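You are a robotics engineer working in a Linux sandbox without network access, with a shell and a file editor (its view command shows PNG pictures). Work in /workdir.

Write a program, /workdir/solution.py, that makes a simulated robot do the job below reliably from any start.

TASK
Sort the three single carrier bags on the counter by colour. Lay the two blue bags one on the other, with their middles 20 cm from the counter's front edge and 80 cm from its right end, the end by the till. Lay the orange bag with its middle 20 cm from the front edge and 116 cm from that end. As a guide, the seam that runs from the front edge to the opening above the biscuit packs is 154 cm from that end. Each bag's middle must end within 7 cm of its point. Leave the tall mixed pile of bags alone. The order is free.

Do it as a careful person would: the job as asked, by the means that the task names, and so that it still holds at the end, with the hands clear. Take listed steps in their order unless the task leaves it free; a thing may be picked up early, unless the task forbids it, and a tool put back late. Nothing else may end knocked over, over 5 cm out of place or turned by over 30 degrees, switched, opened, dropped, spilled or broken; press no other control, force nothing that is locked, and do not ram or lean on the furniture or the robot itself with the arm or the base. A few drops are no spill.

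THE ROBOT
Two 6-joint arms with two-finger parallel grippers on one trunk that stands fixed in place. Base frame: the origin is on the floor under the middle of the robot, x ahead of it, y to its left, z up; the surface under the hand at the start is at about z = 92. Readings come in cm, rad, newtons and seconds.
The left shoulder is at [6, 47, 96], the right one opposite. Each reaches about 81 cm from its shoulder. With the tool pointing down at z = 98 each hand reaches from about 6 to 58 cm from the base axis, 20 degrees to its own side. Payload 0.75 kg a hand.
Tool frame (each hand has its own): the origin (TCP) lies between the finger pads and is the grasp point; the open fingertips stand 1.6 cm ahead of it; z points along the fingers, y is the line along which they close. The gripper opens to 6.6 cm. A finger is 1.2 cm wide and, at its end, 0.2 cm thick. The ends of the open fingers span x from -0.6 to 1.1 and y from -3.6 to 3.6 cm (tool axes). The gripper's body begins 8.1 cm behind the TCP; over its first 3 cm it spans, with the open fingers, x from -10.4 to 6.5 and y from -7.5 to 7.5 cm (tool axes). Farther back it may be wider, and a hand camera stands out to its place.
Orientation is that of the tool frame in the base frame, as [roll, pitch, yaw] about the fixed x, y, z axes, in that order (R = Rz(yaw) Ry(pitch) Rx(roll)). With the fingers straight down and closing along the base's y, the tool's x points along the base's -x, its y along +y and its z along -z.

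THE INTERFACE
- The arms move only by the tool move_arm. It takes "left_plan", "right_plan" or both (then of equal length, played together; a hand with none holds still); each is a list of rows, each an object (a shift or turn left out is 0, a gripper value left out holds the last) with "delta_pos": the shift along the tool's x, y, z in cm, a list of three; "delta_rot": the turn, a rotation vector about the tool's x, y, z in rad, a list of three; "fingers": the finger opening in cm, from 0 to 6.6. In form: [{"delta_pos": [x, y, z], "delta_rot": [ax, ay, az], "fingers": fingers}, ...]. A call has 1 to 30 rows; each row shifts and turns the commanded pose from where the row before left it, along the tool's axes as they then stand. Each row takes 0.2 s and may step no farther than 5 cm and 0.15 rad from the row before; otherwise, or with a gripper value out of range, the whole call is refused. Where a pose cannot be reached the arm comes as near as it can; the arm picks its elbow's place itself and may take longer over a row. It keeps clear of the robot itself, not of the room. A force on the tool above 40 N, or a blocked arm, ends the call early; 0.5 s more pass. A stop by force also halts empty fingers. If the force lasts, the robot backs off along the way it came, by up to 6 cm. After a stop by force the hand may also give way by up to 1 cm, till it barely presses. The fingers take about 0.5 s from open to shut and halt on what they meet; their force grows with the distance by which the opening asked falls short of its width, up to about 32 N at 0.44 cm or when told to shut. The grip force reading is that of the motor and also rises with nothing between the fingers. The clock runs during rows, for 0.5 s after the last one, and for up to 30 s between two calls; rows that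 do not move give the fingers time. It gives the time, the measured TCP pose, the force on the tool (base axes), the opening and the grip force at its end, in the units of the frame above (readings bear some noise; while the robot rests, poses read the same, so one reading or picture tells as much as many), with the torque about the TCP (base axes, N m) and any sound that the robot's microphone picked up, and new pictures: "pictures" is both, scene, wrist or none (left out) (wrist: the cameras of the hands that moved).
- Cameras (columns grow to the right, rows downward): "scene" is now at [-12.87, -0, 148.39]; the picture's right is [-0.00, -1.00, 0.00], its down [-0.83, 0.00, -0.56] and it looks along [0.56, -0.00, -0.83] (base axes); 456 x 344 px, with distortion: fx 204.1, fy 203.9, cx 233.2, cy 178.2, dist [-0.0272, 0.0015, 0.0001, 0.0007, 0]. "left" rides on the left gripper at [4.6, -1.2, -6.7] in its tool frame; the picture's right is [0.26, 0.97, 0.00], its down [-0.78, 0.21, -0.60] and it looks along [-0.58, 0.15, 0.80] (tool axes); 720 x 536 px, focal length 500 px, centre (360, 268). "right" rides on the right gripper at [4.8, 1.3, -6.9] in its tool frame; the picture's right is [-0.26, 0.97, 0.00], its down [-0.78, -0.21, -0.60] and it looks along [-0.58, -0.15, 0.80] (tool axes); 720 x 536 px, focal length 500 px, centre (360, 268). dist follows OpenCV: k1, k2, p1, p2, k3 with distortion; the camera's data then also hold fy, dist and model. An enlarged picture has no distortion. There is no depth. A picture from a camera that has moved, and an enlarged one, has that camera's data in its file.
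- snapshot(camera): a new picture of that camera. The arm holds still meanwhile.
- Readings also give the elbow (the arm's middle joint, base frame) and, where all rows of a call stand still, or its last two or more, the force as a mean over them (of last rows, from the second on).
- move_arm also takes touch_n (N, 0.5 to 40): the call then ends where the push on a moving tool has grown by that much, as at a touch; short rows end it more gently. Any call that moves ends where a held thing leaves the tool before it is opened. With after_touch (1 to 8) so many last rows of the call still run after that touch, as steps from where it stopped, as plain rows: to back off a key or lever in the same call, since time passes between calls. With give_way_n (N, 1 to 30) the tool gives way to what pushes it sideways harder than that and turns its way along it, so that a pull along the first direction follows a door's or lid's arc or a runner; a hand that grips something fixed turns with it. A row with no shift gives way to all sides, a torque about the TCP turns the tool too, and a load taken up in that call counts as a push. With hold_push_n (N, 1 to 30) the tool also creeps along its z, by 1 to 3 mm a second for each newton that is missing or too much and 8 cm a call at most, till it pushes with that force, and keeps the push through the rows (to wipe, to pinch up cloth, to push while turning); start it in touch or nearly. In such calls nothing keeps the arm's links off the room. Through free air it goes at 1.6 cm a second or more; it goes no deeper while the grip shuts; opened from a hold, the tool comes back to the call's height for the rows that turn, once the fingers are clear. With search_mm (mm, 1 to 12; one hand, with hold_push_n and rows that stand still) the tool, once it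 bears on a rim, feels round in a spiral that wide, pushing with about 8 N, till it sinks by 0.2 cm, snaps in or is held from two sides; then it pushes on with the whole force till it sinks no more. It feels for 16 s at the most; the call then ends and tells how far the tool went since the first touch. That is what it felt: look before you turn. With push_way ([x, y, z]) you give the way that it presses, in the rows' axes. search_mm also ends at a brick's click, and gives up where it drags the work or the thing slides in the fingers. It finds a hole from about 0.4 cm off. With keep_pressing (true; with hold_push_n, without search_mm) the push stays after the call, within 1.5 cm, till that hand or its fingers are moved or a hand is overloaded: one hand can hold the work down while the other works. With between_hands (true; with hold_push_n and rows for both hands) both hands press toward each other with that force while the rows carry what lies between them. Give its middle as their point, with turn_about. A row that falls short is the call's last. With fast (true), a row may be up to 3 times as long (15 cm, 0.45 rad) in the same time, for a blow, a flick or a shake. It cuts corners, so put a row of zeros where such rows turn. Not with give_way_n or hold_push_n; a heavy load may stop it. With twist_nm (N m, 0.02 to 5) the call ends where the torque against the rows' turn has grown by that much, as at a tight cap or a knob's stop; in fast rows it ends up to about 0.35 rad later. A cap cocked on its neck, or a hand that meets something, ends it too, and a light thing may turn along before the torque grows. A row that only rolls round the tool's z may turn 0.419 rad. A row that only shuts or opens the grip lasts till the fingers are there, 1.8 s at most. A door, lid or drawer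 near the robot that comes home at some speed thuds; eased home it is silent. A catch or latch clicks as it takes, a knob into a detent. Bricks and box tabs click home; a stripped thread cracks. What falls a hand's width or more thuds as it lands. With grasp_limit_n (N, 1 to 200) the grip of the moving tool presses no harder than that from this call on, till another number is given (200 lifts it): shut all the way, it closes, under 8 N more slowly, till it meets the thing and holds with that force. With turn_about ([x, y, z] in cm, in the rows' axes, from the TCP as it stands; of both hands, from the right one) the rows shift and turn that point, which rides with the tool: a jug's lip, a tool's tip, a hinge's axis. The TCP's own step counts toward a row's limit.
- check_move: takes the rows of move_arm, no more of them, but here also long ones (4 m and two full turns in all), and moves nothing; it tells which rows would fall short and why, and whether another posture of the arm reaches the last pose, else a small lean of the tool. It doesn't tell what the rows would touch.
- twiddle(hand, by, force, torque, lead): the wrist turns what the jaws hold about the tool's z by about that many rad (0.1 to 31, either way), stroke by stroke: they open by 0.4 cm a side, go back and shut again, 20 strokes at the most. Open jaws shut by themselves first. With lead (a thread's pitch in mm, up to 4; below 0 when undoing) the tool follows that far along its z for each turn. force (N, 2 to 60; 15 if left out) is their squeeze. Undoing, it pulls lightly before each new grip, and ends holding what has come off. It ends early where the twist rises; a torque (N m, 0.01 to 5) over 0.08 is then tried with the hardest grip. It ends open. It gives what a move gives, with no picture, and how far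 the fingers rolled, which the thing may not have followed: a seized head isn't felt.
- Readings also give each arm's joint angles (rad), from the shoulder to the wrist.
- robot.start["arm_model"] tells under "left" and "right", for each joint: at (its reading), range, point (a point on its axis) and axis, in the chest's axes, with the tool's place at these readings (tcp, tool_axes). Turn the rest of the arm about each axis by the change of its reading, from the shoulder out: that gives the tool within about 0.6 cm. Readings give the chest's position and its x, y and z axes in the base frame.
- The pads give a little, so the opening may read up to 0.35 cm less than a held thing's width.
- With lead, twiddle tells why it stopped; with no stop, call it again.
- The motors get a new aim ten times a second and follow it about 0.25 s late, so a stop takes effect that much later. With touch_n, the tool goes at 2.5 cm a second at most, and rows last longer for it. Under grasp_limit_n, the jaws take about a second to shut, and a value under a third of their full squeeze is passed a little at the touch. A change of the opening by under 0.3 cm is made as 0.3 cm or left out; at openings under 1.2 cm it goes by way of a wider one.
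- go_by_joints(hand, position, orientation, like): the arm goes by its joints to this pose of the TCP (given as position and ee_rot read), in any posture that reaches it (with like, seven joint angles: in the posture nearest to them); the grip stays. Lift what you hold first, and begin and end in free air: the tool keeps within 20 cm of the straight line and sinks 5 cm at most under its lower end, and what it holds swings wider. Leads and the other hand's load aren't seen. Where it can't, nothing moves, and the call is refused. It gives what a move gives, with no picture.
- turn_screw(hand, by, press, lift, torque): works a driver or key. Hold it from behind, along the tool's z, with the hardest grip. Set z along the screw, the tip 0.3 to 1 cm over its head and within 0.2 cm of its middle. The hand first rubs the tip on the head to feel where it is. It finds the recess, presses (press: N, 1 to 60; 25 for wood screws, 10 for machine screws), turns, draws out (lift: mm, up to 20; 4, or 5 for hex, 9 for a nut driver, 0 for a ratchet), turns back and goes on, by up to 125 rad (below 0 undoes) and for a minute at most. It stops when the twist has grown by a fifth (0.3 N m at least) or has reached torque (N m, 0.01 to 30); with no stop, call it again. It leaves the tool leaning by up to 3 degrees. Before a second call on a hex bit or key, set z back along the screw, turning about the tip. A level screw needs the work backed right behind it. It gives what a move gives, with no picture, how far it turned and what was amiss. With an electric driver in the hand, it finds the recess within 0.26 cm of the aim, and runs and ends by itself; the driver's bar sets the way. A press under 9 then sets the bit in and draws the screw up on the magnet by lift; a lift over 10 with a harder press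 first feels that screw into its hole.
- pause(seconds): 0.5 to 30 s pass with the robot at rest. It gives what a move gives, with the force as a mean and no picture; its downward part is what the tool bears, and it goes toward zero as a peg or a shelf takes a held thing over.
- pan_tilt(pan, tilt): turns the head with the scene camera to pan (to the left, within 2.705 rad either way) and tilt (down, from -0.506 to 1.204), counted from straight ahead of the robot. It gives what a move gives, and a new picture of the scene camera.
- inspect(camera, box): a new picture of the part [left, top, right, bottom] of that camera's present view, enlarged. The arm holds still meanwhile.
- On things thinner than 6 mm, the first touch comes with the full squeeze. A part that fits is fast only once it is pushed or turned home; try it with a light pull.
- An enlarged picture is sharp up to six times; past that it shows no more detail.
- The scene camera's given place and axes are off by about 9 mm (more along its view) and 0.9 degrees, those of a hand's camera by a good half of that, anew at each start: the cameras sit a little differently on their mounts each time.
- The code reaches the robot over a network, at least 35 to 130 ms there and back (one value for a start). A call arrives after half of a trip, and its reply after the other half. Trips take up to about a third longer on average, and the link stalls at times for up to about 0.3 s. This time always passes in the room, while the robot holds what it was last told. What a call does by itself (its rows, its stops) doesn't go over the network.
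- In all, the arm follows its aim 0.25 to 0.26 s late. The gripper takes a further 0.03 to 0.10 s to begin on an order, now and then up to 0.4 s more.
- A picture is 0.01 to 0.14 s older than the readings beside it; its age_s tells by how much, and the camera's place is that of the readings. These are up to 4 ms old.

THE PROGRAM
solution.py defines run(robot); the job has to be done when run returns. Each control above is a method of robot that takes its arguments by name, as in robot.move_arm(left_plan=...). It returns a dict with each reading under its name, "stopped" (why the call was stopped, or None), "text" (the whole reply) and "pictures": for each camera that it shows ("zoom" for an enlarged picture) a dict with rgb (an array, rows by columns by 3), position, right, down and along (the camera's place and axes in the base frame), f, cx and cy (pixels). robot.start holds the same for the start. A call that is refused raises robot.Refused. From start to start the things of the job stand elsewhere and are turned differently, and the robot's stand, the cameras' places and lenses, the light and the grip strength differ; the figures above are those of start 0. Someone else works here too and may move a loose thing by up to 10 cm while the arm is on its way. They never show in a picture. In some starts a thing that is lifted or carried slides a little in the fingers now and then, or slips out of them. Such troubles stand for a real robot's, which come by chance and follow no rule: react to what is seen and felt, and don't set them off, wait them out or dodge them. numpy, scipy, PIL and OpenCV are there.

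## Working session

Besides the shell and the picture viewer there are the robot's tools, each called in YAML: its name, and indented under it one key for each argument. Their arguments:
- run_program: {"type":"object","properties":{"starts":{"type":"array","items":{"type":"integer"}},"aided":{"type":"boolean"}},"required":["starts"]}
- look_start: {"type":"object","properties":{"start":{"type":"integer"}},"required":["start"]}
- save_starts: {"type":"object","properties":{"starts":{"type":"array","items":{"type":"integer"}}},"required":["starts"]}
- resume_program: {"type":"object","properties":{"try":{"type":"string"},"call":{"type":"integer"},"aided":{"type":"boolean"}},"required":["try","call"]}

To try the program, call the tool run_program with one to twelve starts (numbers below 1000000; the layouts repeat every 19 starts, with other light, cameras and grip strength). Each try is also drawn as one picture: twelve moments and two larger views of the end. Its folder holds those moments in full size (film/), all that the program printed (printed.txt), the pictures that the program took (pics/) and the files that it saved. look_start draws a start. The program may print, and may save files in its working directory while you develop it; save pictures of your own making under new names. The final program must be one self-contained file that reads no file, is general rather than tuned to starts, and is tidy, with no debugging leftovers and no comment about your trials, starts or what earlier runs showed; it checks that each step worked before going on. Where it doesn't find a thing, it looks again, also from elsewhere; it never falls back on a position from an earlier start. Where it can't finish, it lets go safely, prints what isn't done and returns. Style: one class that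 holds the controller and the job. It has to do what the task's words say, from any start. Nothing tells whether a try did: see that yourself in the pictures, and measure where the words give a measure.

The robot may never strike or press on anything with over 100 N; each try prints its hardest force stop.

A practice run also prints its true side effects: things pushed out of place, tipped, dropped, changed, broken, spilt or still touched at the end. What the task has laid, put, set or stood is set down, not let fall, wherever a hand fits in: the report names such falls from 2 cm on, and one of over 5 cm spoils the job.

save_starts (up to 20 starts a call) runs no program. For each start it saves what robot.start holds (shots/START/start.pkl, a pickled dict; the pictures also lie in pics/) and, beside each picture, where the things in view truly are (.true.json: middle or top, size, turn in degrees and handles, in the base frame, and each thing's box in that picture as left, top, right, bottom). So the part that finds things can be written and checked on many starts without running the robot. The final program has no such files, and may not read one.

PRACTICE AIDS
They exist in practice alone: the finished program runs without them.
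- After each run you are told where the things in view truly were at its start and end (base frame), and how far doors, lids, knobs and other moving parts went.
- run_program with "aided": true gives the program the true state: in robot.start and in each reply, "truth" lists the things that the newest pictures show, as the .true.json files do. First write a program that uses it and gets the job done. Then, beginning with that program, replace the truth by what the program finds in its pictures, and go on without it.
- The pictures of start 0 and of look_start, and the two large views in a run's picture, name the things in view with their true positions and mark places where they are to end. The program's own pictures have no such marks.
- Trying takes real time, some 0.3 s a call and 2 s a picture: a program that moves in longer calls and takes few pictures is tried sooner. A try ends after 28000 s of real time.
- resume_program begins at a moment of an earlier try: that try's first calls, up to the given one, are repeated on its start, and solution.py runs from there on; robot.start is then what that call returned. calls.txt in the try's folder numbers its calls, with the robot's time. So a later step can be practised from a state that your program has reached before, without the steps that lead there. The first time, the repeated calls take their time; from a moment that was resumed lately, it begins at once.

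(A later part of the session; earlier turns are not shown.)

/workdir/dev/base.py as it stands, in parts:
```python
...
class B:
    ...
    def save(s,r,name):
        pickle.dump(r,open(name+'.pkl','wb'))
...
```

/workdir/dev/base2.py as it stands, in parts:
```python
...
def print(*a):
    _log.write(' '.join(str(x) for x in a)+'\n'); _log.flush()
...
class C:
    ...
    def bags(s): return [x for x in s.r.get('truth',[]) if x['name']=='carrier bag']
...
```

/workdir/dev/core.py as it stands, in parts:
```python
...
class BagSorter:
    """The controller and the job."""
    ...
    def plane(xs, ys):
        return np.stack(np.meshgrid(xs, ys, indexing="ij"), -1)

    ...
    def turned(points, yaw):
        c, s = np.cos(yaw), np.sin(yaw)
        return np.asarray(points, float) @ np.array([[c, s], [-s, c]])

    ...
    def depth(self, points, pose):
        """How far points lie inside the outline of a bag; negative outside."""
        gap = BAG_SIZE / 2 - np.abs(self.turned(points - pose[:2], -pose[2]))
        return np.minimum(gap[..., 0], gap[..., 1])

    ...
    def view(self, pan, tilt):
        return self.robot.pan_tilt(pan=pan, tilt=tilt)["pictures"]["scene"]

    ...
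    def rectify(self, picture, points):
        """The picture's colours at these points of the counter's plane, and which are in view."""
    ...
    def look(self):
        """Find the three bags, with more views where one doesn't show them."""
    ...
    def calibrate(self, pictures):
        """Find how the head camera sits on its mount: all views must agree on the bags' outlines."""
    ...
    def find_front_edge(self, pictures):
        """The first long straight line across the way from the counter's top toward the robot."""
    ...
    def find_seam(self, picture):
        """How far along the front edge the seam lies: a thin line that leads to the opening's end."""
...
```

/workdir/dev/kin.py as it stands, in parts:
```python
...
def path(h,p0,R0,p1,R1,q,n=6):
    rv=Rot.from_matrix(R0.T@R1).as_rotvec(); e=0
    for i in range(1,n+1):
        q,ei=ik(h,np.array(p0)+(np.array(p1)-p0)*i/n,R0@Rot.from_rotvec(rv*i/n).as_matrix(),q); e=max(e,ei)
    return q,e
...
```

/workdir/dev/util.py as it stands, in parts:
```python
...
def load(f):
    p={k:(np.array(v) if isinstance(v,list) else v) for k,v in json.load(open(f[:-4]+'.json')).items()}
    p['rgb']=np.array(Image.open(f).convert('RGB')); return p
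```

```bash
cd /workdir; ls runs/038_start319 runs/038_start319/pics; cat runs/038_start319/printed.txt; cat runs/038_start319/calls.txt; cat solution.py
```

```text
runs/038_start319:
calls.txt
film
film.png
pics
printed.txt
solution.py

runs/038_start319/pics:
000_left.json
000_left.png
000_right.json
000_right.png
000_scene.json
000_scene.png
004_scene.json
004_scene.png
005_scene.json
005_scene.png
006_scene.json
006_scene.png
007_scene.json
007_scene.png
008_scene.json
008_scene.png
009_scene.json
009_scene.png
010_scene.json
010_scene.png
011_scene.json
011_scene.png
012_zoom.json
012_zoom.png
013_scene.json
013_scene.png
014_zoom.json
014_zoom.png
015_scene.json
015_scene.png
016_zoom.json
016_zoom.png
017_scene.json
017_scene.png
018_zoom.json
018_zoom.png
019_scene.json
019_scene.png
020_zoom.json
020_zoom.png
021_scene.json
021_scene.png
022_zoom.json
022_zoom.png
The bags are not sorted: the counter's front edge and seam can't be found.
1 3.0 s move_arm
2 5.4 s move_arm
3 6.8 s pan_tilt
4 8.4 s pan_tilt
5 10.0 s pan_tilt
6 11.7 s pan_tilt
7 13.2 s pan_tilt
8 15.0 s pan_tilt
9 16.7 s pan_tilt
10 18.9 s pan_tilt
11 19.0 s inspect
12 20.6 s pan_tilt
13 20.7 s inspect
14 22.8 s pan_tilt
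15 22.9 s inspect
16 24.4 s pan_tilt
17 24.5 s inspect
18 26.1 s pan_tilt
19 26.2 s inspect
20 27.9 s pan_tilt
21 28.0 s inspect
22 29.2 s move_arm
23 30.0 s move_arm
24 30.8 s move_arm
25 31.8 s move_arm
"""Sort three carrier bags on a counter by colour.

The head camera finds the bags, the counter's front edge and the seam. A bag is moved by sliding it
under a fingertip. To get one blue bag onto the other, it is slid a little over the front edge,
gripped there and drawn low across the other. After every move the robot looks again and chooses
its next move from what it sees.

Lengths are in cm and angles in rad. A bag's pose is [x, y, yaw] in the base frame, with yaw along
its long side.
"""
from collections import Counter

import cv2
import numpy as np
from scipy import ndimage
from scipy.optimize import least_squares
from scipy.signal import find_peaks
from scipy.spatial import KDTree
from scipy.spatial.transform import Rotation

COUNTER_Z = 92.0
BAG_SIZE = np.array([34.2, 29.5])
SEAM_FROM_END = 154.0
GOAL_FROM_EDGE = 20.0
GOAL_FROM_END = {"blue": 80.0, "orange": 116.0}
COLOUR = {"orange": "orange", "lower": "blue", "upper": "blue"}

SHOULDER = {"left": np.array([6.0, 47.0]), "right": np.array([6.0, -47.0])}
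TIP_LENGTH = 1.6        # from the TCP to the fingertips
WRIST_LENGTH = 20.0     # from the wrist's joint to the TCP
UPRIGHT_REACH = 50.0    # from the shoulder, with the tool pointing down
LEANING_REACH = 66.0    # the same, with the tool leaning outward
HAND_CLEARANCE = 20.0   # from the fingertip to things that stand on the counter
PUSH = 5.0              # N, on a bag that is slid
DRAG_RADIUS = 16.0      # friction resists a bag's turning as if it acted this far from its middle
OVERHANG = 6.5          # of a bag that is to be gripped
MAX_MOVES = 30

WORK_VIEW = (-0.5, 0.8)                                     # pan and tilt of the head
OTHER_VIEWS = [(-0.1, 1.0), (-0.85, 0.65), (0.1, 0.5)]
COUNTER_VIEWS = [[(0.6, 0.75), (-0.1, 1.0)], [(0.8, 0.8), (0.2, 0.9)], [(0.45, 0.85), (-0.3, 0.9)]]


class BagSorter:
    """The controller and the job."""

    def __init__(self, robot):
        self.robot = robot
        self.reading = robot.start
        self.mount = np.zeros(6)    # turn and shift of the head camera on its mount
        self.grid = self.plane(np.arange(0.0, 100.0), np.arange(-130.0, 60.0))
        self.masks = {}             # colour -> share of each grid cell that shows it
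        self.bags = {}              # "orange", "lower", "upper" -> pose
        self.clutter = None         # grid cells that show other things
        self.edge_x = None          # where the front edge crosses y = 0
        self.edge_yaw = None
        self.goals = {}
        self.laid = False           # whether the upper bag has been put over the lower one
        self.tries = Counter()

    # ------------------------------------------------------------------ geometry

    @staticmethod
    def plane(xs, ys):
        return np.stack(np.meshgrid(xs, ys, indexing="ij"), -1)

    @staticmethod
    def turned(points, yaw):
        c, s = np.cos(yaw), np.sin(yaw)
        return np.asarray(points, float) @ np.array([[c, s], [-s, c]])

    @staticmethod
    def least_turn(yaw):
        """The smallest turn that does to a bag's outline what this one does."""
        return (yaw + np.pi / 2) % np.pi - np.pi / 2

    def depth(self, points, pose):
        """How far points lie inside the outline of a bag; negative outside."""
        gap = BAG_SIZE / 2 - np.abs(self.turned(points - pose[:2], -pose[2]))
        return np.minimum(gap[..., 0], gap[..., 1])

    def carried(self, points, start, end):
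        """Where points of a bag go when it moves from one pose to another."""
        return end[:2] + self.turned(points - start[:2], end[2] - start[2])

    def middle(self, names):
        """The mean pose of some bags."""
        poses = np.array([self.bags[name] for name in names])
        poses[:, 2] = poses[0, 2] + self.least_turn(poses[:, 2] - poses[0, 2])
        return poses.mean(0)

    def overlapping(self, a, b):
        return np.minimum(self.depth(self.grid, a), self.depth(self.grid, b)).max() > 1.2

    def on_counter(self, inward, along):
        """The pose of a bag that lies square, given in the axes of the front edge."""
        return np.r_[[self.edge_x, 0] + self.turned([inward, along], self.edge_yaw), self.edge_yaw]

    def from_edge(self, points):
        """Points in the axes of the front edge: inward from it, and along it to the left."""
        return self.turned(points - [self.edge_x, 0], -self.edge_yaw)

    def near(self, pose, target, distance, angle=np.pi):
        return (np.linalg.norm(pose[:2] - target[:2]) <= distance
                and abs(self.least_turn(pose[2] - target[2])) <= angle)

    # ------------------------------------------------------------------ arms

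    @staticmethod
    def tool(heading=0.0, lean=0.0, spin=0.0):
        """Tool axes: pointing down, leaning toward a heading, spun about the fingers."""
        return Rotation.from_euler("ZYZ", [heading, -lean, spin]) * Rotation.from_euler("y", np.pi)

    def position(self, hand):
        return np.array(self.reading[hand + "_position"])

    def orientation(self, hand):
        return Rotation.from_euler("xyz", self.reading[hand + "_ee_rot"])

    def shift(self, hand, by, axes=None, step=4.0, rows=1, fingers=None, **options):
        """Move the tool in a straight line; tell whether the call ran to its end."""
        start = self.orientation(hand)
        turn = np.zeros(3) if axes is None else (start.inv() * axes).as_rotvec()
        rows = max(rows, int(np.ceil(max(np.linalg.norm(by) / step, np.linalg.norm(turn) / 0.12))))
        plan = []
        for i in range(rows):
            now = start * Rotation.from_rotvec(turn * i / rows)
            plan.append({"delta_pos": (now.inv().apply(by) / rows).tolist(),
                         "delta_rot": (turn / rows).tolist()})
            if fingers is not None:
                plan[-1]["fingers"] = fingers
        for first in range(0, rows, 30):
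            self.reading = self.robot.move_arm(**{hand + "_plan": plan[first:first + 30]}, **options)
            if self.reading["stopped"]:
                return False
        return True

    def reach(self, hand, target, axes=None, tolerance=2.0, **options):
        """Move the tool through free air to a pose; tell whether it got there."""
        for _ in range(2):
            if not self.shift(hand, target - self.position(hand), axes, **options):
                return False
            if np.linalg.norm(target - self.position(hand)) <= tolerance:
                return True
        return False

    def bend_elbow(self, hand):
        """Draw in an arm that is stretched. Its elbow bends the right way only if the tool tips inward."""
        for _ in range(4):
            if self.reading[hand + "_joint angles"][3] > 0.35:
                return
            outward = np.r_[self.position(hand)[:2] - SHOULDER[hand], 0]
            outward /= np.linalg.norm(outward)
            now = self.orientation(hand)
            tipped = Rotation.from_rotvec(0.2 * np.cross([0, 0, 1], outward)) * now
            about_wrist = tipped.apply([0, 0, WRIST_LENGTH]) - now.apply([0, 0, WRIST_LENGTH])
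            self.shift(hand, about_wrist - 0.4 * outward, tipped, rows=3)

    def park(self, hand):
        """Lift the hand off the counter and take it out of the head camera's view."""
        self.bend_elbow(hand)
        for _ in range(3):
            if self.position(hand)[2] < COUNTER_Z + 12:
                self.shift(hand, [0, 0, 7], step=2.5)
            if self.reach(hand, np.r_[SHOULDER[hand] + [26, 0], 128], self.tool(lean=0.8), tolerance=4):
                return
        raise RuntimeError(f"the {hand} arm can't get clear of the counter")

    # ------------------------------------------------------------------ head camera

    def view(self, pan, tilt):
        return self.robot.pan_tilt(pan=pan, tilt=tilt)["pictures"]["scene"]

    def close_view(self, pan, tilt):
        height, width = self.view(pan, tilt)["rgb"].shape[:2]
        box = [width // 4, height // 4, 3 * width // 4, 3 * height // 4]
        return self.robot.inspect(camera="scene", box=box)["pictures"]["zoom"]

    @staticmethod
    def lens(picture):
        matrix = [[picture["f"], 0, picture["cx"]], [0, picture.get("fy", picture["f"]), picture["cy"]], [0, 0, 1]]
        return np.array(matrix, float), np.array(picture.get("dist", np.zeros(5)), float)

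    @staticmethod
    def camera(picture, mount):
        """The camera's place and axes, corrected for how it sits on its mount."""
        axes = np.array([picture["right"], picture["down"], picture["along"]], float).T
        return picture["position"] + axes @ mount[3:], axes @ Rotation.from_rotvec(mount[:3]).as_matrix()

    def rectify(self, picture, points):
        """The picture's colours at these points of the counter's plane, and which are in view."""
        place, axes = self.camera(picture, self.mount)
        matrix, (k1, k2, p1, p2, k3) = self.lens(picture)
        rays = (np.dstack([points, np.full(points.shape[:2], COUNTER_Z)]) - place) @ axes
        x, y = (rays[..., i] / np.maximum(rays[..., 2], 1.0) for i in (0, 1))
        r2 = x * x + y * y
        radial = 1 + r2 * (k1 + r2 * (k2 + r2 * k3))
        u = matrix[0, 0] * (x * radial + 2 * p1 * x * y + p2 * (r2 + 2 * x * x)) + matrix[0, 2]
        v = matrix[1, 1] * (y * radial + 2 * p2 * x * y + p1 * (r2 + 2 * y * y)) + matrix[1, 2]
        height, width = picture["rgb"].shape[:2]
        seen = (r2 < 4) & (u > 1) & (u < width - 2) & (v > 1) & (v < height - 2)
        u, v = (np.where(seen, a, 0).astype(np.float32) for a in (u, v))
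        return cv2.remap(picture["rgb"].astype(np.float32), u, v, cv2.INTER_LINEAR), seen

    @staticmethod
    def shows(rgb, colour):
        red, blue = (ndimage.gaussian_filter(rgb[..., i], 1.5) for i in (0, 2))
        tint = (blue - red) / (blue + red + 20)
        return (tint if colour == "blue" else -tint) > 0.42

    def colour_masks(self, pictures):
        """The share of each grid cell that shows each colour in any of these pictures."""
        fine = np.repeat(np.repeat(self.grid, 3, 0), 3, 1)
        fine += np.tile(self.plane(*[np.array([-1, 0, 1]) / 3] * 2), self.grid.shape[:2] + (1,))
        masks = {colour: np.zeros(self.grid.shape[:2]) for colour in GOAL_FROM_END}
        for picture in pictures:
            rgb, seen = self.rectify(picture, fine)
            for colour, mask in masks.items():
                found = (self.shows(rgb, colour) & seen).astype(np.float32)
                np.maximum(mask, cv2.resize(found, mask.shape[::-1], interpolation=cv2.INTER_AREA), out=mask)
        return masks

    def fit(self, colour, expected):
        """Fit bag outlines to the patches of a colour. Gives the poses, or None if they don't match.

        Bags of one colour are told apart by the poses that they are expected in.
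        """
        count = 2 if colour == "blue" else 1
        other = self.masks["orange" if colour == "blue" else "blue"]
        labels, _ = ndimage.label(self.masks[colour] > 0.5)
        sizes = np.bincount(labels.ravel())[1:]
        biggest = [i + 1 for i in np.argsort(-sizes)[:count] if sizes[i] > 0.3 * BAG_SIZE.prod()]
        if not biggest:
            return None
        patch = np.isin(labels, biggest)
        region = ndimage.binary_dilation(patch, iterations=8) & (other < 0.1)
        points, shown = self.grid[region], self.masks[colour][region]

        def misfit(poses):
            depth = np.max([self.depth(points, pose) for pose in poses.reshape(-1, 3)], axis=0)
            return np.clip(0.5 + depth / 1.5, 0, 1) - shown

        cells = self.grid[patch]
        parts = np.array_split(cells[np.argsort(-cells[:, 1])], count)
        guesses = [np.array([np.r_[part.mean(0), yaw] for part in parts]) for yaw in (0, -0.7, 0.7, 1.5)]
        if expected is not None:
            random = np.random.default_rng(0)
            guesses = [expected] + guesses + list(expected + random.normal(size=(6, count, 3)) * [4, 4, 0.25])
        best, lowest = None, np.inf
        for guess in guesses:
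            result = least_squares(misfit, guess.ravel(), x_scale=[1, 1, 0.07] * count, max_nfev=40, ftol=1e-4)
            poses = result.x.reshape(-1, 3)
            for order in (poses, poses[::-1]):
                if expected is None:
                    surprise = 0.1 * (order[-1, 1] - order[0, 1])
                else:
                    change = order - expected
                    shifts = np.r_[change[:, :2], np.diff(change[:, :2], axis=0)]
                    surprise = 0.3 * (np.linalg.norm(shifts, axis=1).sum()
                                      + 15 * np.abs(self.least_turn(change[:, 2])).sum())
                if result.cost + surprise < lowest:
                    best, lowest = order.copy(), result.cost + surprise
        covered = np.any([self.depth(self.grid, pose) > 0 for pose in best], axis=0) & (other < 0.5)
        best[:, 2] = self.least_turn(best[:, 2])
        match = 0.85 if self.mount.any() else 0.7    # an uncalibrated camera shows sizes less truly
        return best if (covered & patch).sum() > match * (covered | patch).sum() else None

    def look(self):
        """Find the three bags, with more views where one doesn't show them."""
        pictures = []
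        for view in [WORK_VIEW] + OTHER_VIEWS + [WORK_VIEW]:
            pictures.append(self.view(*view))
            self.masks = self.colour_masks(pictures)
            known = self.bags
            orange = self.fit("orange", np.array([known["orange"]]) if known else None)
            blue = self.fit("blue", np.array([known["lower"], known["upper"]]) if known else None)
            if orange is not None and blue is not None:
                self.bags = {"orange": orange[0], "lower": blue[0], "upper": blue[1]}
< truncated lines 359-399 >
...ure, rays, self.mount)
                names = [name for name in self.bags if COLOUR[name] == colour]
                gaps = np.abs([self.depth(points, self.bags[name]) for name in names]).min(0)
                outlines.append((picture, rays[gaps < 4], [list(self.bags).index(name) for name in names]))

        def misfit(x):
            poses = x[6:].reshape(-1, 3)
            gaps = np.concatenate([
                np.max([self.depth(grounded(picture, rays, x[:6]), poses[i]) for i in indices], axis=0)
                for picture, rays, indices in outlines])
            return np.r_[gaps / np.sqrt(1 + (gaps / 0.6) ** 2), np.degrees(x[:3]), x[3:6]]

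        start = np.r_[self.mount, np.ravel(list(self.bags.values()))]
        x = least_squares(misfit, start, x_scale=[0.01] * 3 + [1] * 3 + [1, 1, 0.05] * 3, max_nfev=60).x
        if np.abs(x[:3]).max() < 0.09 and np.abs(x[3:6]).max() < 7:
            self.mount = x[:6]

    def find_front_edge(self, pictures):
        """The first long straight line across the way from the counter's top toward the robot."""
        xs, ys = np.arange(8, 45, 0.125), np.arange(-50, 80, 0.5)
        points = self.plane(xs, ys)
        bare = np.all([self.depth(points, pose) < -1.5 for pose in self.bags.values()], axis=0)
        total, count = np.zeros(bare.shape), np.zeros(bare.shape)
        for picture in pictures:
            rgb, seen = self.rectify(picture, points)
            usable = ndimage.minimum_filter(seen & bare, (9, 9))
            total += usable * np.abs(ndimage.gaussian_filter(np.log(rgb.mean(-1) + 20), (1.5, 3), order=(1, 0)))
            count += usable
        slope = np.ma.array(total / np.maximum(count, 1), mask=count == 0)
        profiles = {}
        for yaw in np.arange(-0.15, 0.15, 0.002):
            rows = np.arange(len(xs))[:, None] - np.round(ys * np.tan(yaw) / 0.125).astype(int)
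            lines = slope[np.clip(rows, 0, len(xs) - 1), np.arange(len(ys))]
            profiles[yaw] = np.where(lines.count(1) > 80, np.ma.median(lines, axis=1).filled(np.nan), np.nan)
        yaw = max(profiles, key=lambda key: np.nansum(np.diff(profiles[key]) ** 2))
        if np.isnan(profiles[yaw]).all():
            return False
        peaks, _ = find_peaks(np.nan_to_num(profiles[yaw]), height=5 * np.nanpercentile(profiles[yaw], 20))
        if len(peaks) == 0:
            return False
        self.edge_x, self.edge_yaw = xs[peaks[-1]], yaw
        return True

    def find_seam(self, picture):
        """How far along the front edge the seam lies: a thin line that leads to the opening's end."""
        inward, along = np.arange(2, 45, 0.25), np.arange(-10, 90, 0.125)
        points = [self.edge_x, 0] + self.turned(self.plane(inward, along), self.edge_yaw)
        rgb, seen = self.rectify(picture, points)
        seen &= np.all([self.depth(points, pose) < -1.5 for pose in self.bags.values()], axis=0)
        band = inward < 20
        if not seen[band].any():
            return None
        relative = (rgb + 10) / (np.median(rgb[band][seen[band]], axis=0) + 10)
        red, green, blue = (ndimage.gaussian_filter(relative[..., i], (2, 3)) for i in range(3))
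        packs = seen & (green > 1.2 * red) & (green > blue)
        columns = np.nonzero(ndimage.binary_opening(packs.sum(0) > 8, np.ones(9)))[0]
        if len(columns) < 100:
            return None
        grey = np.log(rgb[band].mean(-1) + 20)
        line = np.abs(ndimage.gaussian_filter(grey, (8, 1.2), order=(0, 2))).mean(0)
        usable = ndimage.minimum_filter(seen[band].all(0), 17)
        close = usable & (np.abs(along - along[columns[0]]) < 3)
        if not close.any() or line[close].max() < 5 * np.median(line[usable]):
            return None
        return along[close][line[close].argmax()]

    def survey(self):
        """Calibrate the head camera, find the bags and the counter, and work out the goals."""
        self.look()
        self.calibrate([self.view(*view) for view in OTHER_VIEWS + [(0.6, 0.75), WORK_VIEW]])
        self.look()
        for views in COUNTER_VIEWS:
            pictures = [self.close_view(*view) for view in views]
            seam = self.find_seam(pictures[0]) if self.find_front_edge(pictures) else None
            if seam is not None:
                for colour, from_end in GOAL_FROM_END.items():
                    self.goals[colour] = self.on_counter(GOAL_FROM_EDGE, seam - SEAM_FROM_END + from_end)
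                return
        raise RuntimeError("the counter's front edge and seam can't be found")

    # ------------------------------------------------------------------ moving a bag

    def room(self, names, end):
        """For each grid cell, the room that a fingertip has there to slide these bags and no other."""
        room = ndimage.distance_transform_edt(self.masks[COLOUR[names[0]]] > 0.5) - 0.3
        for name, pose in self.bags.items():
            room = np.minimum(room, self.depth(self.grid, pose) * (1 if name in names else -1))
        if names == ["upper"]:
            ends = self.carried(self.grid, self.bags["upper"], end)
            room = np.minimum(room, -self.depth(ends, self.bags["lower"]))
        return room

    @staticmethod
    def swing(levers, ways):
        """How far a bag turns when a spot at this lever from its middle is dragged this way."""
        lever = np.linalg.norm(levers, axis=1)
        angle = np.arctan2(levers[:, 1], levers[:, 0]) - np.arctan2(ways[:, 1], ways[:, 0])
        angle = (angle + np.pi) % (2 * np.pi) - np.pi
        fading = np.exp(-np.linalg.norm(ways, axis=1) * lever / (DRAG_RADIUS ** 2 + lever ** 2))
        return 2 * np.arctan(np.tan(angle / 2) * fading) - angle

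    def choose_press(self, start, end, room):
        """The hand and the spot for a slide.

        The bag pivots under the fingertip, so the spot decides how it turns. The spot also needs
        room round it, the counter below it and a hand that reaches it.
        """
        spots, room = self.grid[room > 1.2], room[room > 1.2]
        ends = self.carried(spots, start, end)
        levers = spots - start[:2]
        lever = np.linalg.norm(levers, axis=1)
        miss = np.abs(self.swing(levers, ends - spots) - (end[2] - start[2])) * np.hypot(lever, DRAG_RADIUS)
        inward = np.minimum(self.from_edge(spots)[:, 0], self.from_edge(ends)[:, 0])
        clutter = self.clutter[self.from_edge(self.clutter)[:, 0] > 5]
        clearance = KDTree(clutter).query(np.stack([spots, (spots + ends) / 2, ends]))[0].min(0)
        merit = 1.5 * np.minimum(np.minimum(room, inward - 2), 3.5) - miss - 0.03 * lever
        merit -= np.maximum(HAND_CLEARANCE - clearance, 0)
        choices = []
        for hand, shoulder in SHOULDER.items():
            far = np.maximum(*(np.linalg.norm(p - shoulder, axis=1) for p in (spots, ends)))
            score = merit - 0.15 * np.maximum(far - UPRIGHT_REACH, 0)
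            score[(far > LEANING_REACH) | (inward < 2.5)] = -np.inf
            if np.isfinite(score).any():
                choices.append((score.max(), hand, spots[score.argmax()], far[score.argmax()]))
        if not choices:
            raise RuntimeError("a bag lies where no fingertip can hold it")
        return max(choices, key=lambda choice: choice[0])[1:]

    def slide(self, names, end, room=None):
        """Press a fingertip on a bag, or on both bags of a stack, and slide to a pose.

        Tells whether the slide was made.
        """
        start = self.middle(names)
        end = np.r_[end[:2], start[2] + self.least_turn(end[2] - start[2])]
        hand, spot, far = self.choose_press(start, end, self.room(names, end) if room is None else room)
        way = self.carried(spot, start, end) - spot
        outward = spot + way / 2 - SHOULDER[hand]
        axes = self.tool(np.arctan2(outward[1], outward[0]), 0.044 * max(far - UPRIGHT_REACH, 0))
        touch = np.r_[spot, COUNTER_Z] - axes.apply([0, 0, TIP_LENGTH])
        press = {"hold_push_n": PUSH, "push_way": axes.inv().apply([0, 0, -1]).tolist()}
        made = (self.reach(hand, touch + [0, 0, 5], axes, fingers=0)
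                and self.reach(hand, touch + [0, 0, 0.5], axes, rows=4)
                and self.shift(hand, np.zeros(3), rows=6, pictures="scene", **press)
                and self.position(hand)[2] < touch[2] + 1.5
                and self.undisturbed(names[0])
                and self.shift(hand, np.r_[way, 0], step=1.2, **press))
        self.park(hand)
        if made:
            for name in names:
                pose = self.bags[name]
                self.bags[name] = np.r_[self.carried(pose[:2], start, end), pose[2] + end[2] - start[2]]
        return made

    def holds_bag(self):
        return 0.07 < self.reading["right_opening"] < 1.0

    def draw_across(self):
        """Grip the upper bag where it overhangs, draw a corner over the lower bag and set it down."""
        hand, upper, lower = "right", self.bags["upper"], self.bags["lower"]

        def by_rim(inward, height):
            return np.r_[upper[:2] + self.turned([inward - BAG_SIZE[0] / 2, 0], upper[2]), COUNTER_Z + height]

        gripping = self.tool(self.edge_yaw, 0.78, -np.pi / 2)
        carrying = self.tool(self.edge_yaw - 0.17, 0.44, -np.pi / 2)
        landing = self.on_counter(1, self.from_edge(lower[:2])[1] - BAG_SIZE[1] / 2 - 4)[:2]
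        if (self.reach(hand, by_rim(6, 20), gripping, fingers=6.6)
                and self.reach(hand, by_rim(-3, 9), gripping, pictures="scene")
                and self.undisturbed("upper")
                and self.reach(hand, by_rim(-3, 1), gripping, step=2.5)
                and self.reach(hand, by_rim(2, 0.8), gripping, step=1.5)):
            self.shift(hand, np.zeros(3), fingers=0)
            self.laid = self.holds_bag()
            for place, axes in ((by_rim(2, 4.5), gripping), (by_rim(6, 5.5), carrying),
                                (np.r_[landing, COUNTER_Z + 5.5], carrying)):
                if not (self.holds_bag() and self.reach(hand, place, axes, step=1.0)):
                    break
            if self.holds_bag():
                self.reach(hand, np.r_[self.position(hand)[:2], COUNTER_Z + 2.3], step=1.0)
            self.shift(hand, np.zeros(3), fingers=3)
            self.shift(hand, np.r_[self.turned([-4, 0], self.edge_yaw), 2], step=1.5)
        self.park(hand)

    def square_up(self):
        """Slide the upper bag, which lies partly on the lower one, fully onto it.

        Once they overlap by much, the lower bag is dragged along. So the upper one is first brought
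        into line while they overlap little, and then pushed straight on, past the mark. The two end
        slightly apart, since the fingertip needs a strip that has bare counter below it.
        """
        upper, lower = self.bags["upper"], self.bags["lower"]
        aside = self.turned(upper[:2] - lower[:2], -lower[2])[1]

        def beside(distance):
            return np.r_[lower[:2] + self.turned([0, np.sign(aside) * distance], lower[2]),
                         upper[2] + self.least_turn(lower[2] - upper[2])]

        if self.needs("line", upper, beside(abs(aside)), 2.5, 0.1):
            self.slide(["upper"], beside(21))
        else:
            way = min(abs(aside) - 4 + 1.8 * (min(abs(aside), 14) - 4), 18)
            if self.slide(["upper"], beside(abs(aside) - way), self.room(["upper"], beside(4.5))):
                self.bags["lower"] = beside(min(abs(aside) - way - 4, 0))

    # ------------------------------------------------------------------ the job

    def needs(self, step, pose, target, distance, angle):
        """Whether a step is still to be done. Each try makes it less particular about the angle."""
        if self.near(pose, target, distance, angle * min(1 + 0.4 * self.tries[step], 3)):
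            return False
        self.tries[step] += 1
        return True

    def start_stack(self):
        """Make the next move toward getting one blue bag to overlap the other.

        The lower bag will be dragged to the left, so it waits to the right of its goal and the
        orange bag to the left of its own. The upper one waits at the edge, where the right hand has
        room for it beside its shoulder.
        """
        along = self.from_edge(self.goals["blue"][:2])[1] - 7
        aside = self.on_counter(GOAL_FROM_EDGE, self.from_edge(self.goals["orange"][:2])[1] + 9)
        bed = self.on_counter(GOAL_FROM_EDGE, along)
        ledge = self.on_counter(BAG_SIZE[0] / 2 - OVERHANG,
                                min(along - BAG_SIZE[1] - 4, SHOULDER["right"][1] - 20))
        if self.needs("aside", self.bags["orange"], aside, 3, 0.15):
            self.slide(["orange"], aside)
        elif self.needs("ledge", self.bags["upper"], ledge, 1.8, 0.08):
            self.slide(["upper"], ledge)
        elif self.needs("bed", self.bags["lower"], bed, 2, 0.08):
            self.slide(["lower"], bed)
        else:
            self.draw_across()

    def next_move(self):
        """Make the move that the bags' poses call for; tell whether one was needed."""
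        orange, lower, upper = (self.bags[name] for name in ("orange", "lower", "upper"))
        stack = ["lower", "upper"]
        self.laid = self.laid and self.overlapping(upper, lower)
        if not self.laid:
            self.start_stack()
        elif self.needs("square", upper, lower, np.interp(self.tries["square"], [4, 9], [5.5, 8]), 0.1):
            self.square_up()
        elif self.needs("stack", self.middle(stack), self.goals["blue"], 1.5, 0.07):
            self.slide(stack, self.goals["blue"])
        elif self.needs("orange", orange, self.goals["orange"], 1.5, 0.07):
            self.slide(["orange"], self.goals["orange"])
        else:
            return False
        return True

    def report(self):
        for name, pose in self.bags.items():
            if self.goals and not self.near(pose, self.goals[COLOUR[name]], 5):
                print(f"A {COLOUR[name]} bag was last seen away from its place.")

    def let_go(self):
        for hand in SHOULDER:
            try:
                self.shift(hand, np.zeros(3), fingers=6.6)
                self.park(hand)
            except (RuntimeError, self.robot.Refused) as trouble:
                print(f"The {hand} hand may not be clear: {trouble}.")

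    def run(self):
        try:
            for hand in SHOULDER:
                self.park(hand)
            self.survey()
            for _ in range(MAX_MOVES):
                if not self.next_move():
                    print("Done: the blue bags lie stacked in their place and the orange bag in its own.")
                    return
                self.look()
            raise RuntimeError("the bags don't come to rest where they belong")
        except (RuntimeError, self.robot.Refused) as trouble:
            print(f"The bags are not sorted: {trouble}.")
            self.report()
            self.let_go()


def run(robot):
    BagSorter(robot).run()
```

```bash
cd /workdir; sed -n 262,312p solution.py; cat dev/util.py; cat dev/t4.py; cat dev/mont.py; ls dev
```

```text
                    best, lowest = order.copy(), result.cost + surprise
        covered = np.any([self.depth(self.grid, pose) > 0 for pose in best], axis=0) & (other < 0.5)
        best[:, 2] = self.least_turn(best[:, 2])
        match = 0.85 if self.mount.any() else 0.7    # an uncalibrated camera shows sizes less truly
        return best if (covered & patch).sum() > match * (covered | patch).sum() else None

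    def look(self):
        """Find the three bags, with more views where one doesn't show them."""
        pictures = []
        for view in [WORK_VIEW] + OTHER_VIEWS + [WORK_VIEW]:
            pictures.append(self.view(*view))
            self.masks = self.colour_masks(pictures)
            known = self.bags
            orange = self.fit("orange", np.array([known["orange"]]) if known else None)
            blue = self.fit("blue", np.array([known["lower"], known["upper"]]) if known else None)
            if orange is not None and blue is not None:
                self.bags = {"orange": orange[0], "lower": blue[0], "upper": blue[1]}
                self.find_clutter(pictures[0])
                if view != WORK_VIEW:
                    self.view(*WORK_VIEW)
                return
        raise RuntimeError("the three bags can't be seen lying flat on the counter")

    def find_clutter(self, picture):
        """Note what stands out bright from the counter and is not one of the bags."""
        rgb, seen = self.rectify(picture, self.grid)
        grey = ndimage.gaussian_filter(rgb.mean(-1), 0.7)
        bare = seen & np.all([self.depth(self.grid, pose) < -3 for pose in self.bags.values()], axis=0)
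        self.clutter = self.grid[bare & (grey > 1.8 * np.median(grey[bare]))]

    def undisturbed(self, name):
        """Whether the newest picture shows no bag round this one where there was none before."""
        colour = COLOUR[name]
        before = np.any([self.depth(self.grid, pose) > -1.5 for pose in self.bags.values()], axis=0)
        before |= ndimage.binary_dilation(self.masks[colour] > 0.5)
        around = self.depth(self.grid, self.bags[name]) > -12
        now = self.colour_masks([self.reading["pictures"]["scene"]])[colour]
        return now[around & ~before].sum() < 15

    def calibrate(self, pictures):
        """Find how the head camera sits on its mount: all views must agree on the bags' outlines."""
        def grounded(picture, rays, mount):
            place, axes = self.camera(picture, mount)
            rays = rays @ axes.T
            return (place + rays * ((COUNTER_Z - place[2]) / rays[:, 2:]))[:, :2]

        outlines = []
        for picture in pictures:
            rgb = cv2.resize(picture["rgb"].astype(np.float32), None, fx=3, fy=3)
            for colour in GOAL_FROM_END:
                found = self.shows(rgb, colour)
import numpy as np, cv2, pickle, json
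from PIL import Image
def project(p,P):
    d=np.asarray(P,float)-p['position']
    z=d@p['along']; x=d@p['right']/z; y=d@p['down']/z
    if 'dist' in p:
        k1,k2,p1,p2,k3=p['dist']; r2=x*x+y*y
        g=1+k1*r2+k2*r2*r2+k3*r2**3
        x,y=x*g+2*p1*x*y+p2*(r2+2*x*x), y*g+p1*(r2+2*y*y)+2*p2*x*y
    u=p['f']*x+p['cx']; v=p.get('fy',p['f'])*y+p['cy']
    u[z<1]=-1e4
    return u,v
def ortho(p,x0=10,x1=110,y0=-130,y1=90,s=8,z=92):
    X,Y=np.meshgrid(x1-np.arange(int((x1-x0)*s))/s,y1-np.arange(int((y1-y0)*s))/s,indexing='ij')
    u,v=project(p,np.stack([X,Y,np.full_like(X,z)],-1))
    return cv2.remap(p['rgb'],u.astype('f4'),v.astype('f4'),cv2.INTER_CUBIC)
def load(f):
    p={k:(np.array(v) if isinstance(v,list) else v) for k,v in json.load(open(f[:-4]+'.json')).items()}
    p['rgb']=np.array(Image.open(f).convert('RGB')); return p
import sys,glob; sys.path.insert(0,'dev')
from core import *
from util import load
np.set_printoptions(suppress=True,precision=2)
class R: start={}
class A(BagSorter):
    def fit(s,colour,exp):
        return super().fit(colour,exp)
def shows2(rgb,colour):
    red, blue = (ndimage.gaussian_filter(rgb[..., i], 1.5) for i in (0, 2))
    sign = 1 if colour=='blue' else -1
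    lead = sign*(blue-red)
    tint = lead/(blue+red+20)
    return (tint > (0.42 if colour=='blue' else 0.3)) & (lead > 0.5*ndimage.maximum_filter(lead,13))
for d in sorted(glob.glob('runs/022_start10*')):
    fs=sorted(glob.glob(d+'/pics/00[5-9]_scene.png')+glob.glob(d+'/pics/010_scene.png'))
    P=[load(f) for f in fs]
    for nm,sh in (('old',BagSorter.shows),('new',shows2)):
        s=BagSorter(R); s.shows=sh
        s.masks=s.colour_masks(P[:1])
        def area():
            o=[]
            for c in ('orange','blue'):
                l,_=ndimage.label(s.masks[c]>0.5); sz=np.bincount(l.ravel())[1:]
                for i in np.argsort(-sz)[:1 if c=='orange' else 2]:
                    o.append(int(s.masks[c][ndimage.binary_dilation(l==i+1)].sum()))
            return o
        a0=area()
        s.view=lambda *a:P[0]
        import core
        try: s.look()
        except RuntimeError:
            if d.endswith('100'): s.bags={'orange':np.array([60.,-3,0]),'lower':np.array([63.,-39.4,0.02]),'upper':np.array([45.6,-76,0.03])}
        s.calibrate(P[1:]); s.masks=s.colour_masks(P[:1]); a1=area(); m1=s.mount.copy()
        try: s.look()
        except RuntimeError: print('fail')
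        s.calibrate(P[1:]); 
        print(d[-3:],nm,a0,a1,np.degrees(m1[:3]),m1[3:],'|',np.degrees(s.mount[:3]),s.mount[3:],[v[:2].round(1).tolist() for v in s.bags.values()])
import sys,glob
from PIL import Image, ImageDraw
def mont(files,cols=4,w=456,out='/workdir/m.png'):
    h=int(w*0.75); rows=(len(files)+cols-1)//cols
    W=Image.new('RGB',(w*cols,h*rows))
    for i,f in enumerate(files):
        im=Image.open(f).convert('RGB').resize((w,h),Image.BICUBIC); ImageDraw.Draw(im).text((3,3),'/'.join(f.split('/')[-3:]),fill=(255,255,0))
        W.paste(im,((i%cols)*w,(i//cols)*h))
    W.save(out)
if __name__=='__main__':
    mont(sys.argv[3:],int(sys.argv[1]),int(sys.argv[2]))
base.py
base2.py
cal.py
cal2.py
cal3.py
core.py
cs.py
hook.py
k2.py
k3.py
k4.py
kin.py
meas.py
mont.py
o.py
pert.py
scan.py
slip.py
sum.sh
t1.py
t2.py
t3.py
t4.py
t5.py
tail.py
util.py
x1.py
```

```bash
cd /workdir; python -c "
from PIL import Image
import glob
fs=sorted(glob.glob('runs/038_start319/pics/*_zoom.png'))
ims=[Image.open(f) for f in fs]
print([i.size for i in ims])
w,h=ims[0].size
s=0.7
W,H=int(w*s),int(h*s)
o=Image.new('RGB',(W*2,H*3))
for k,i in enumerate(ims): o.paste(i.resize((W,H)),((k%2)*W,(k//2)*H))
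o.save('/tmp/z319.png')
"
```

```text
[(456, 347), (456, 347), (456, 347), (456, 347), (456, 347), (456, 347)]
```

View /tmp/z319.png

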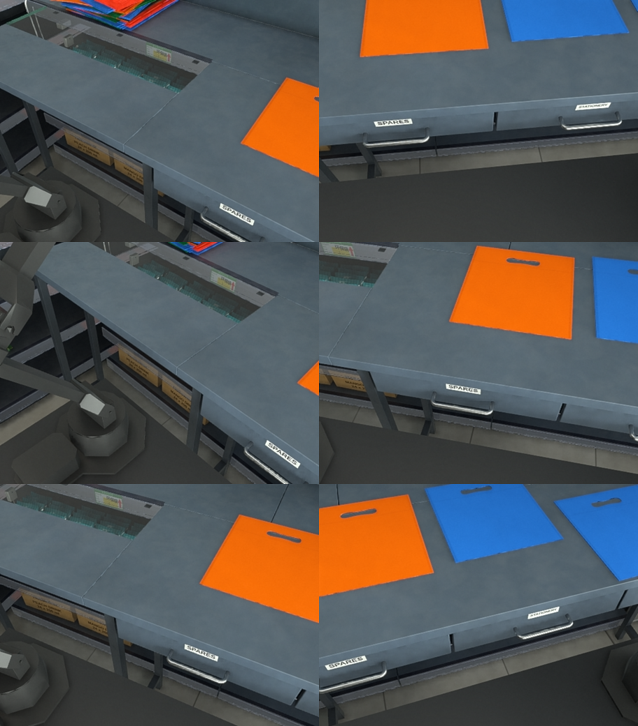

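```bash
cd /workdir; cat > dev/t6.py <<'EOF'
import sys,glob,pickle,os; sys.path.insert(0,'dev')
from core import *
from util import load
np.set_printoptions(suppress=True,precision=2)
class R: start={}
def rebuild(d):
    """replay the survey of a run offline"""
    fs=sorted(glob.glob(d+'/pics/*_scene.png'))[1:]
    zs=sorted(glob.glob(d+'/pics/*_zoom.png'))
    it=iter(fs)
    s=BagSorter(R); s.view=lambda *a: load(next(it))
    s.look(); s.calibrate([s.view() for _ in range(5)]); s.look()
    return dict(mount=s.mount,bags=s.bags,zs=zs)
def cached(d):
    f='/tmp/rb_'+d.replace('/','_')+'.pkl'
    if not os.path.exists(f): pickle.dump(rebuild(d),open(f,'wb'))
    return pickle.load(open(f,'rb'))
def diag(s,picture):
    inward, along = np.arange(2, 45, 0.25), np.arange(-10, 90, 0.125)
    points = [s.edge_x, 0] + s.turned(s.plane(inward, along), s.edge_yaw)
    rgb, seen = s.rectify(picture, points)
    seen &= np.all([s.depth(points, pose) < -1.5 for pose in s.bags.values()], axis=0)
    band = inward < 20
    relative = (rgb + 10) / (np.median(rgb[band][seen[band]], axis=0) + 10)
    red, green, blue = (ndimage.gaussian_filter(relative[..., i], (2, 3)) for i in range(3))
    packs = seen & (green > 1.2 * red) & (green > blue)
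    columns = np.nonzero(ndimage.binary_opening(packs.sum(0) > 8, np.ones(9)))[0]
    grey = np.log(rgb[band].mean(-1) + 20)
    line = np.abs(ndimage.gaussian_filter(grey, (8, 1.2), order=(0, 2))).mean(0)
    usable = ndimage.minimum_filter(seen[band].all(0), 17)
    o=f'cols {len(columns)}'
    if len(columns):
        close = usable & (np.abs(along - along[columns[0]]) < 3)
        o+=f' end {along[columns[0]]:.1f}'
        if close.any(): o+=f' line {line[close].max()/np.median(line[usable]):.1f} at {along[close][line[close].argmax()]:.1f}'
    o+=f' best {line[usable].max()/np.median(line[usable]):.1f} at {along[usable][line[usable].argmax()]:.1f}'
    return o
def one(d):
    c=cached(d); s=BagSorter(R); s.mount=c['mount']; s.bags=c['bags']; out=[]
    for k in range(0,len(c['zs']),2):
        P=[load(f) for f in c['zs'][k:k+2]]
        ok=s.find_front_edge(P)
        out.append(f"{d[-3:]} edge {ok} {s.edge_x} {s.edge_yaw and round(s.edge_yaw,3)} "+(diag(s,P[0])+f' -> {s.find_seam(P[0])}' if ok else ''))
    return '\n'.join(out)
if __name__=='__main__':
    from multiprocessing import Pool
    with Pool(4) as p:
        for o in p.imap(one,sys.argv[1:]): print(o)
EOF
nproc; OMP_NUM_THREADS=1 python dev/t6.py runs/037_start3* runs/038_start3*
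```

```text
2
300 edge True 28.375 -0.002 cols 249 end 44.6 line 26.5 at 44.1 best 26.5 at 44.1 -> 44.125
301 edge True 23.5 0.0 cols 330 end 39.4 line 53.6 at 39.1 best 53.6 at 39.1 -> 39.125
302 edge True 23.25 -0.002 cols 329 end 34.1 line 61.3 at 33.6 best 61.3 at 33.6 -> 33.625
303 edge True 23.375 0.0 cols 309 end 39.1 line 83.2 at 39.0 best 83.2 at 39.0 -> 39.0
304 edge True 23.125 0.0 cols 323 end 44.1 line 43.1 at 43.8 best 43.1 at 43.8 -> 43.75
305 edge True 23.125 0.0 cols 293 end 40.5 line 93.0 at 38.9 best 93.0 at 38.9 -> 38.875
306 edge True 23.25 -0.006 cols 337 end 39.1 line 108.1 at 39.0 best 108.1 at 39.0 -> 39.0
307 edge True 23.375 -0.002 cols 315 end 39.4 line 82.2 at 39.1 best 82.2 at 39.1 -> 39.125
308 edge True 23.375 -0.004 cols 317 end 34.4 line 47.1 at 34.0 best 47.1 at 34.0 -> 34.0
309 edge True 23.625 0.0 cols 332 end 34.4 line 60.3 at 34.0 best 60.3 at 34.0 -> 34.0
310 edge True 23.0 0.0 cols 327 end 39.0 line 41.9 at 38.8 best 41.9 at 38.8 -> 38.75
311 edge True 23.25 -0.002 cols 298 end 44.6 line 86.5 at 44.0 best 86.5 at 44.0 -> 44.0
312 edge True 23.0 0.0 cols 357 end 34.1 line 43.8 at 33.9 best 43.8 at 33.9 -> 33.875
313 edge True 23.25 -0.002 cols 339 end 39.2 line 26.7 at 39.0 best 26.7 at 39.0 -> 39.0
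314 edge True 23.125 0.0 cols 340 end 39.0 line 78.9 at 38.9 best 78.9 at 38.9 -> 38.875
315 edge True 28.75 0.0 cols 314 end 39.5 line 119.0 at 39.2 best 119.0 at 39.2 -> 39.25
316 edge True 28.375 -0.002 cols 314 end 39.0 line 73.3 at 38.8 best 73.3 at 38.8 -> 38.75
317 edge True 28.375 0.0 cols 235 end 39.4 line 86.1 at 38.9 best 86.1 at 38.9 -> 38.875
318 edge True 23.625 -0.002 cols 316 end 40.8 line 33.1 at 39.2 best 33.1 at 39.2 -> 39.25
319 edge True 28.25 -0.002 cols 30 end 45.1 line 88.7 at 44.2 best 88.7 at 44.2 -> None
319 edge True 28.25 0.0 cols 0 best 81.4 at 44.2 -> None
319 edge True 28.125 0.004 cols 0 best 86.0 at 44.1 -> None
320 edge True 23.25 -0.002 cols 328 end 39.4 line 50.6 at 39.0 best 50.6 at 39.0 -> 39.0
321 edge True 23.375 -0.002 cols 331 end 34.6 line 68.0 at 34.1 best 68.0 at 34.1 -> 34.125
322 edge True 23.125 -0.002 cols 336 end 39.2 line 47.1 at 39.2 best 47.1 at 39.2 -> 39.25
323 edge True 23.125 -0.002 cols 306 end 44.1 line 118.6 at 44.0 best 118.6 at 44.0 -> 44.0
```

```bash
cd /workdir; cat > dev/t7.py <<'EOF'
import sys; sys.path.insert(0,'dev')
from t6 import *
from PIL import Image
ims=[]
for d,k in [('runs/038_start319',0),('runs/038_start319',2),('runs/038_start319',4),('runs/037_start300',0),('runs/037_start302',0),('runs/038_start317',0),('runs/038_start318',0),('runs/038_start313',0)]:
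    c=cached(d); s=BagSorter(R); s.mount=c['mount']; s.bags=c['bags']
    P=[load(f) for f in c['zs'][k:k+2]]; s.find_front_edge(P)
    inward, along = np.arange(50,-3, -0.2), np.arange(100, -10, -0.2)
    points = [s.edge_x, 0] + s.turned(s.plane(inward, along), s.edge_yaw)
    rgb,seen=s.rectify(P[0],points); rgb[~seen]=0
    rgb[::50,:6]=255
    ims.append(np.clip(rgb*1.3,0,255).astype('u1'))
Image.fromarray(np.vstack([np.hstack(ims[i:i+2]) for i in range(0,8,2)])).save('/tmp/o.png')
EOF
python dev/t7.py
```

```text
(no output)
```

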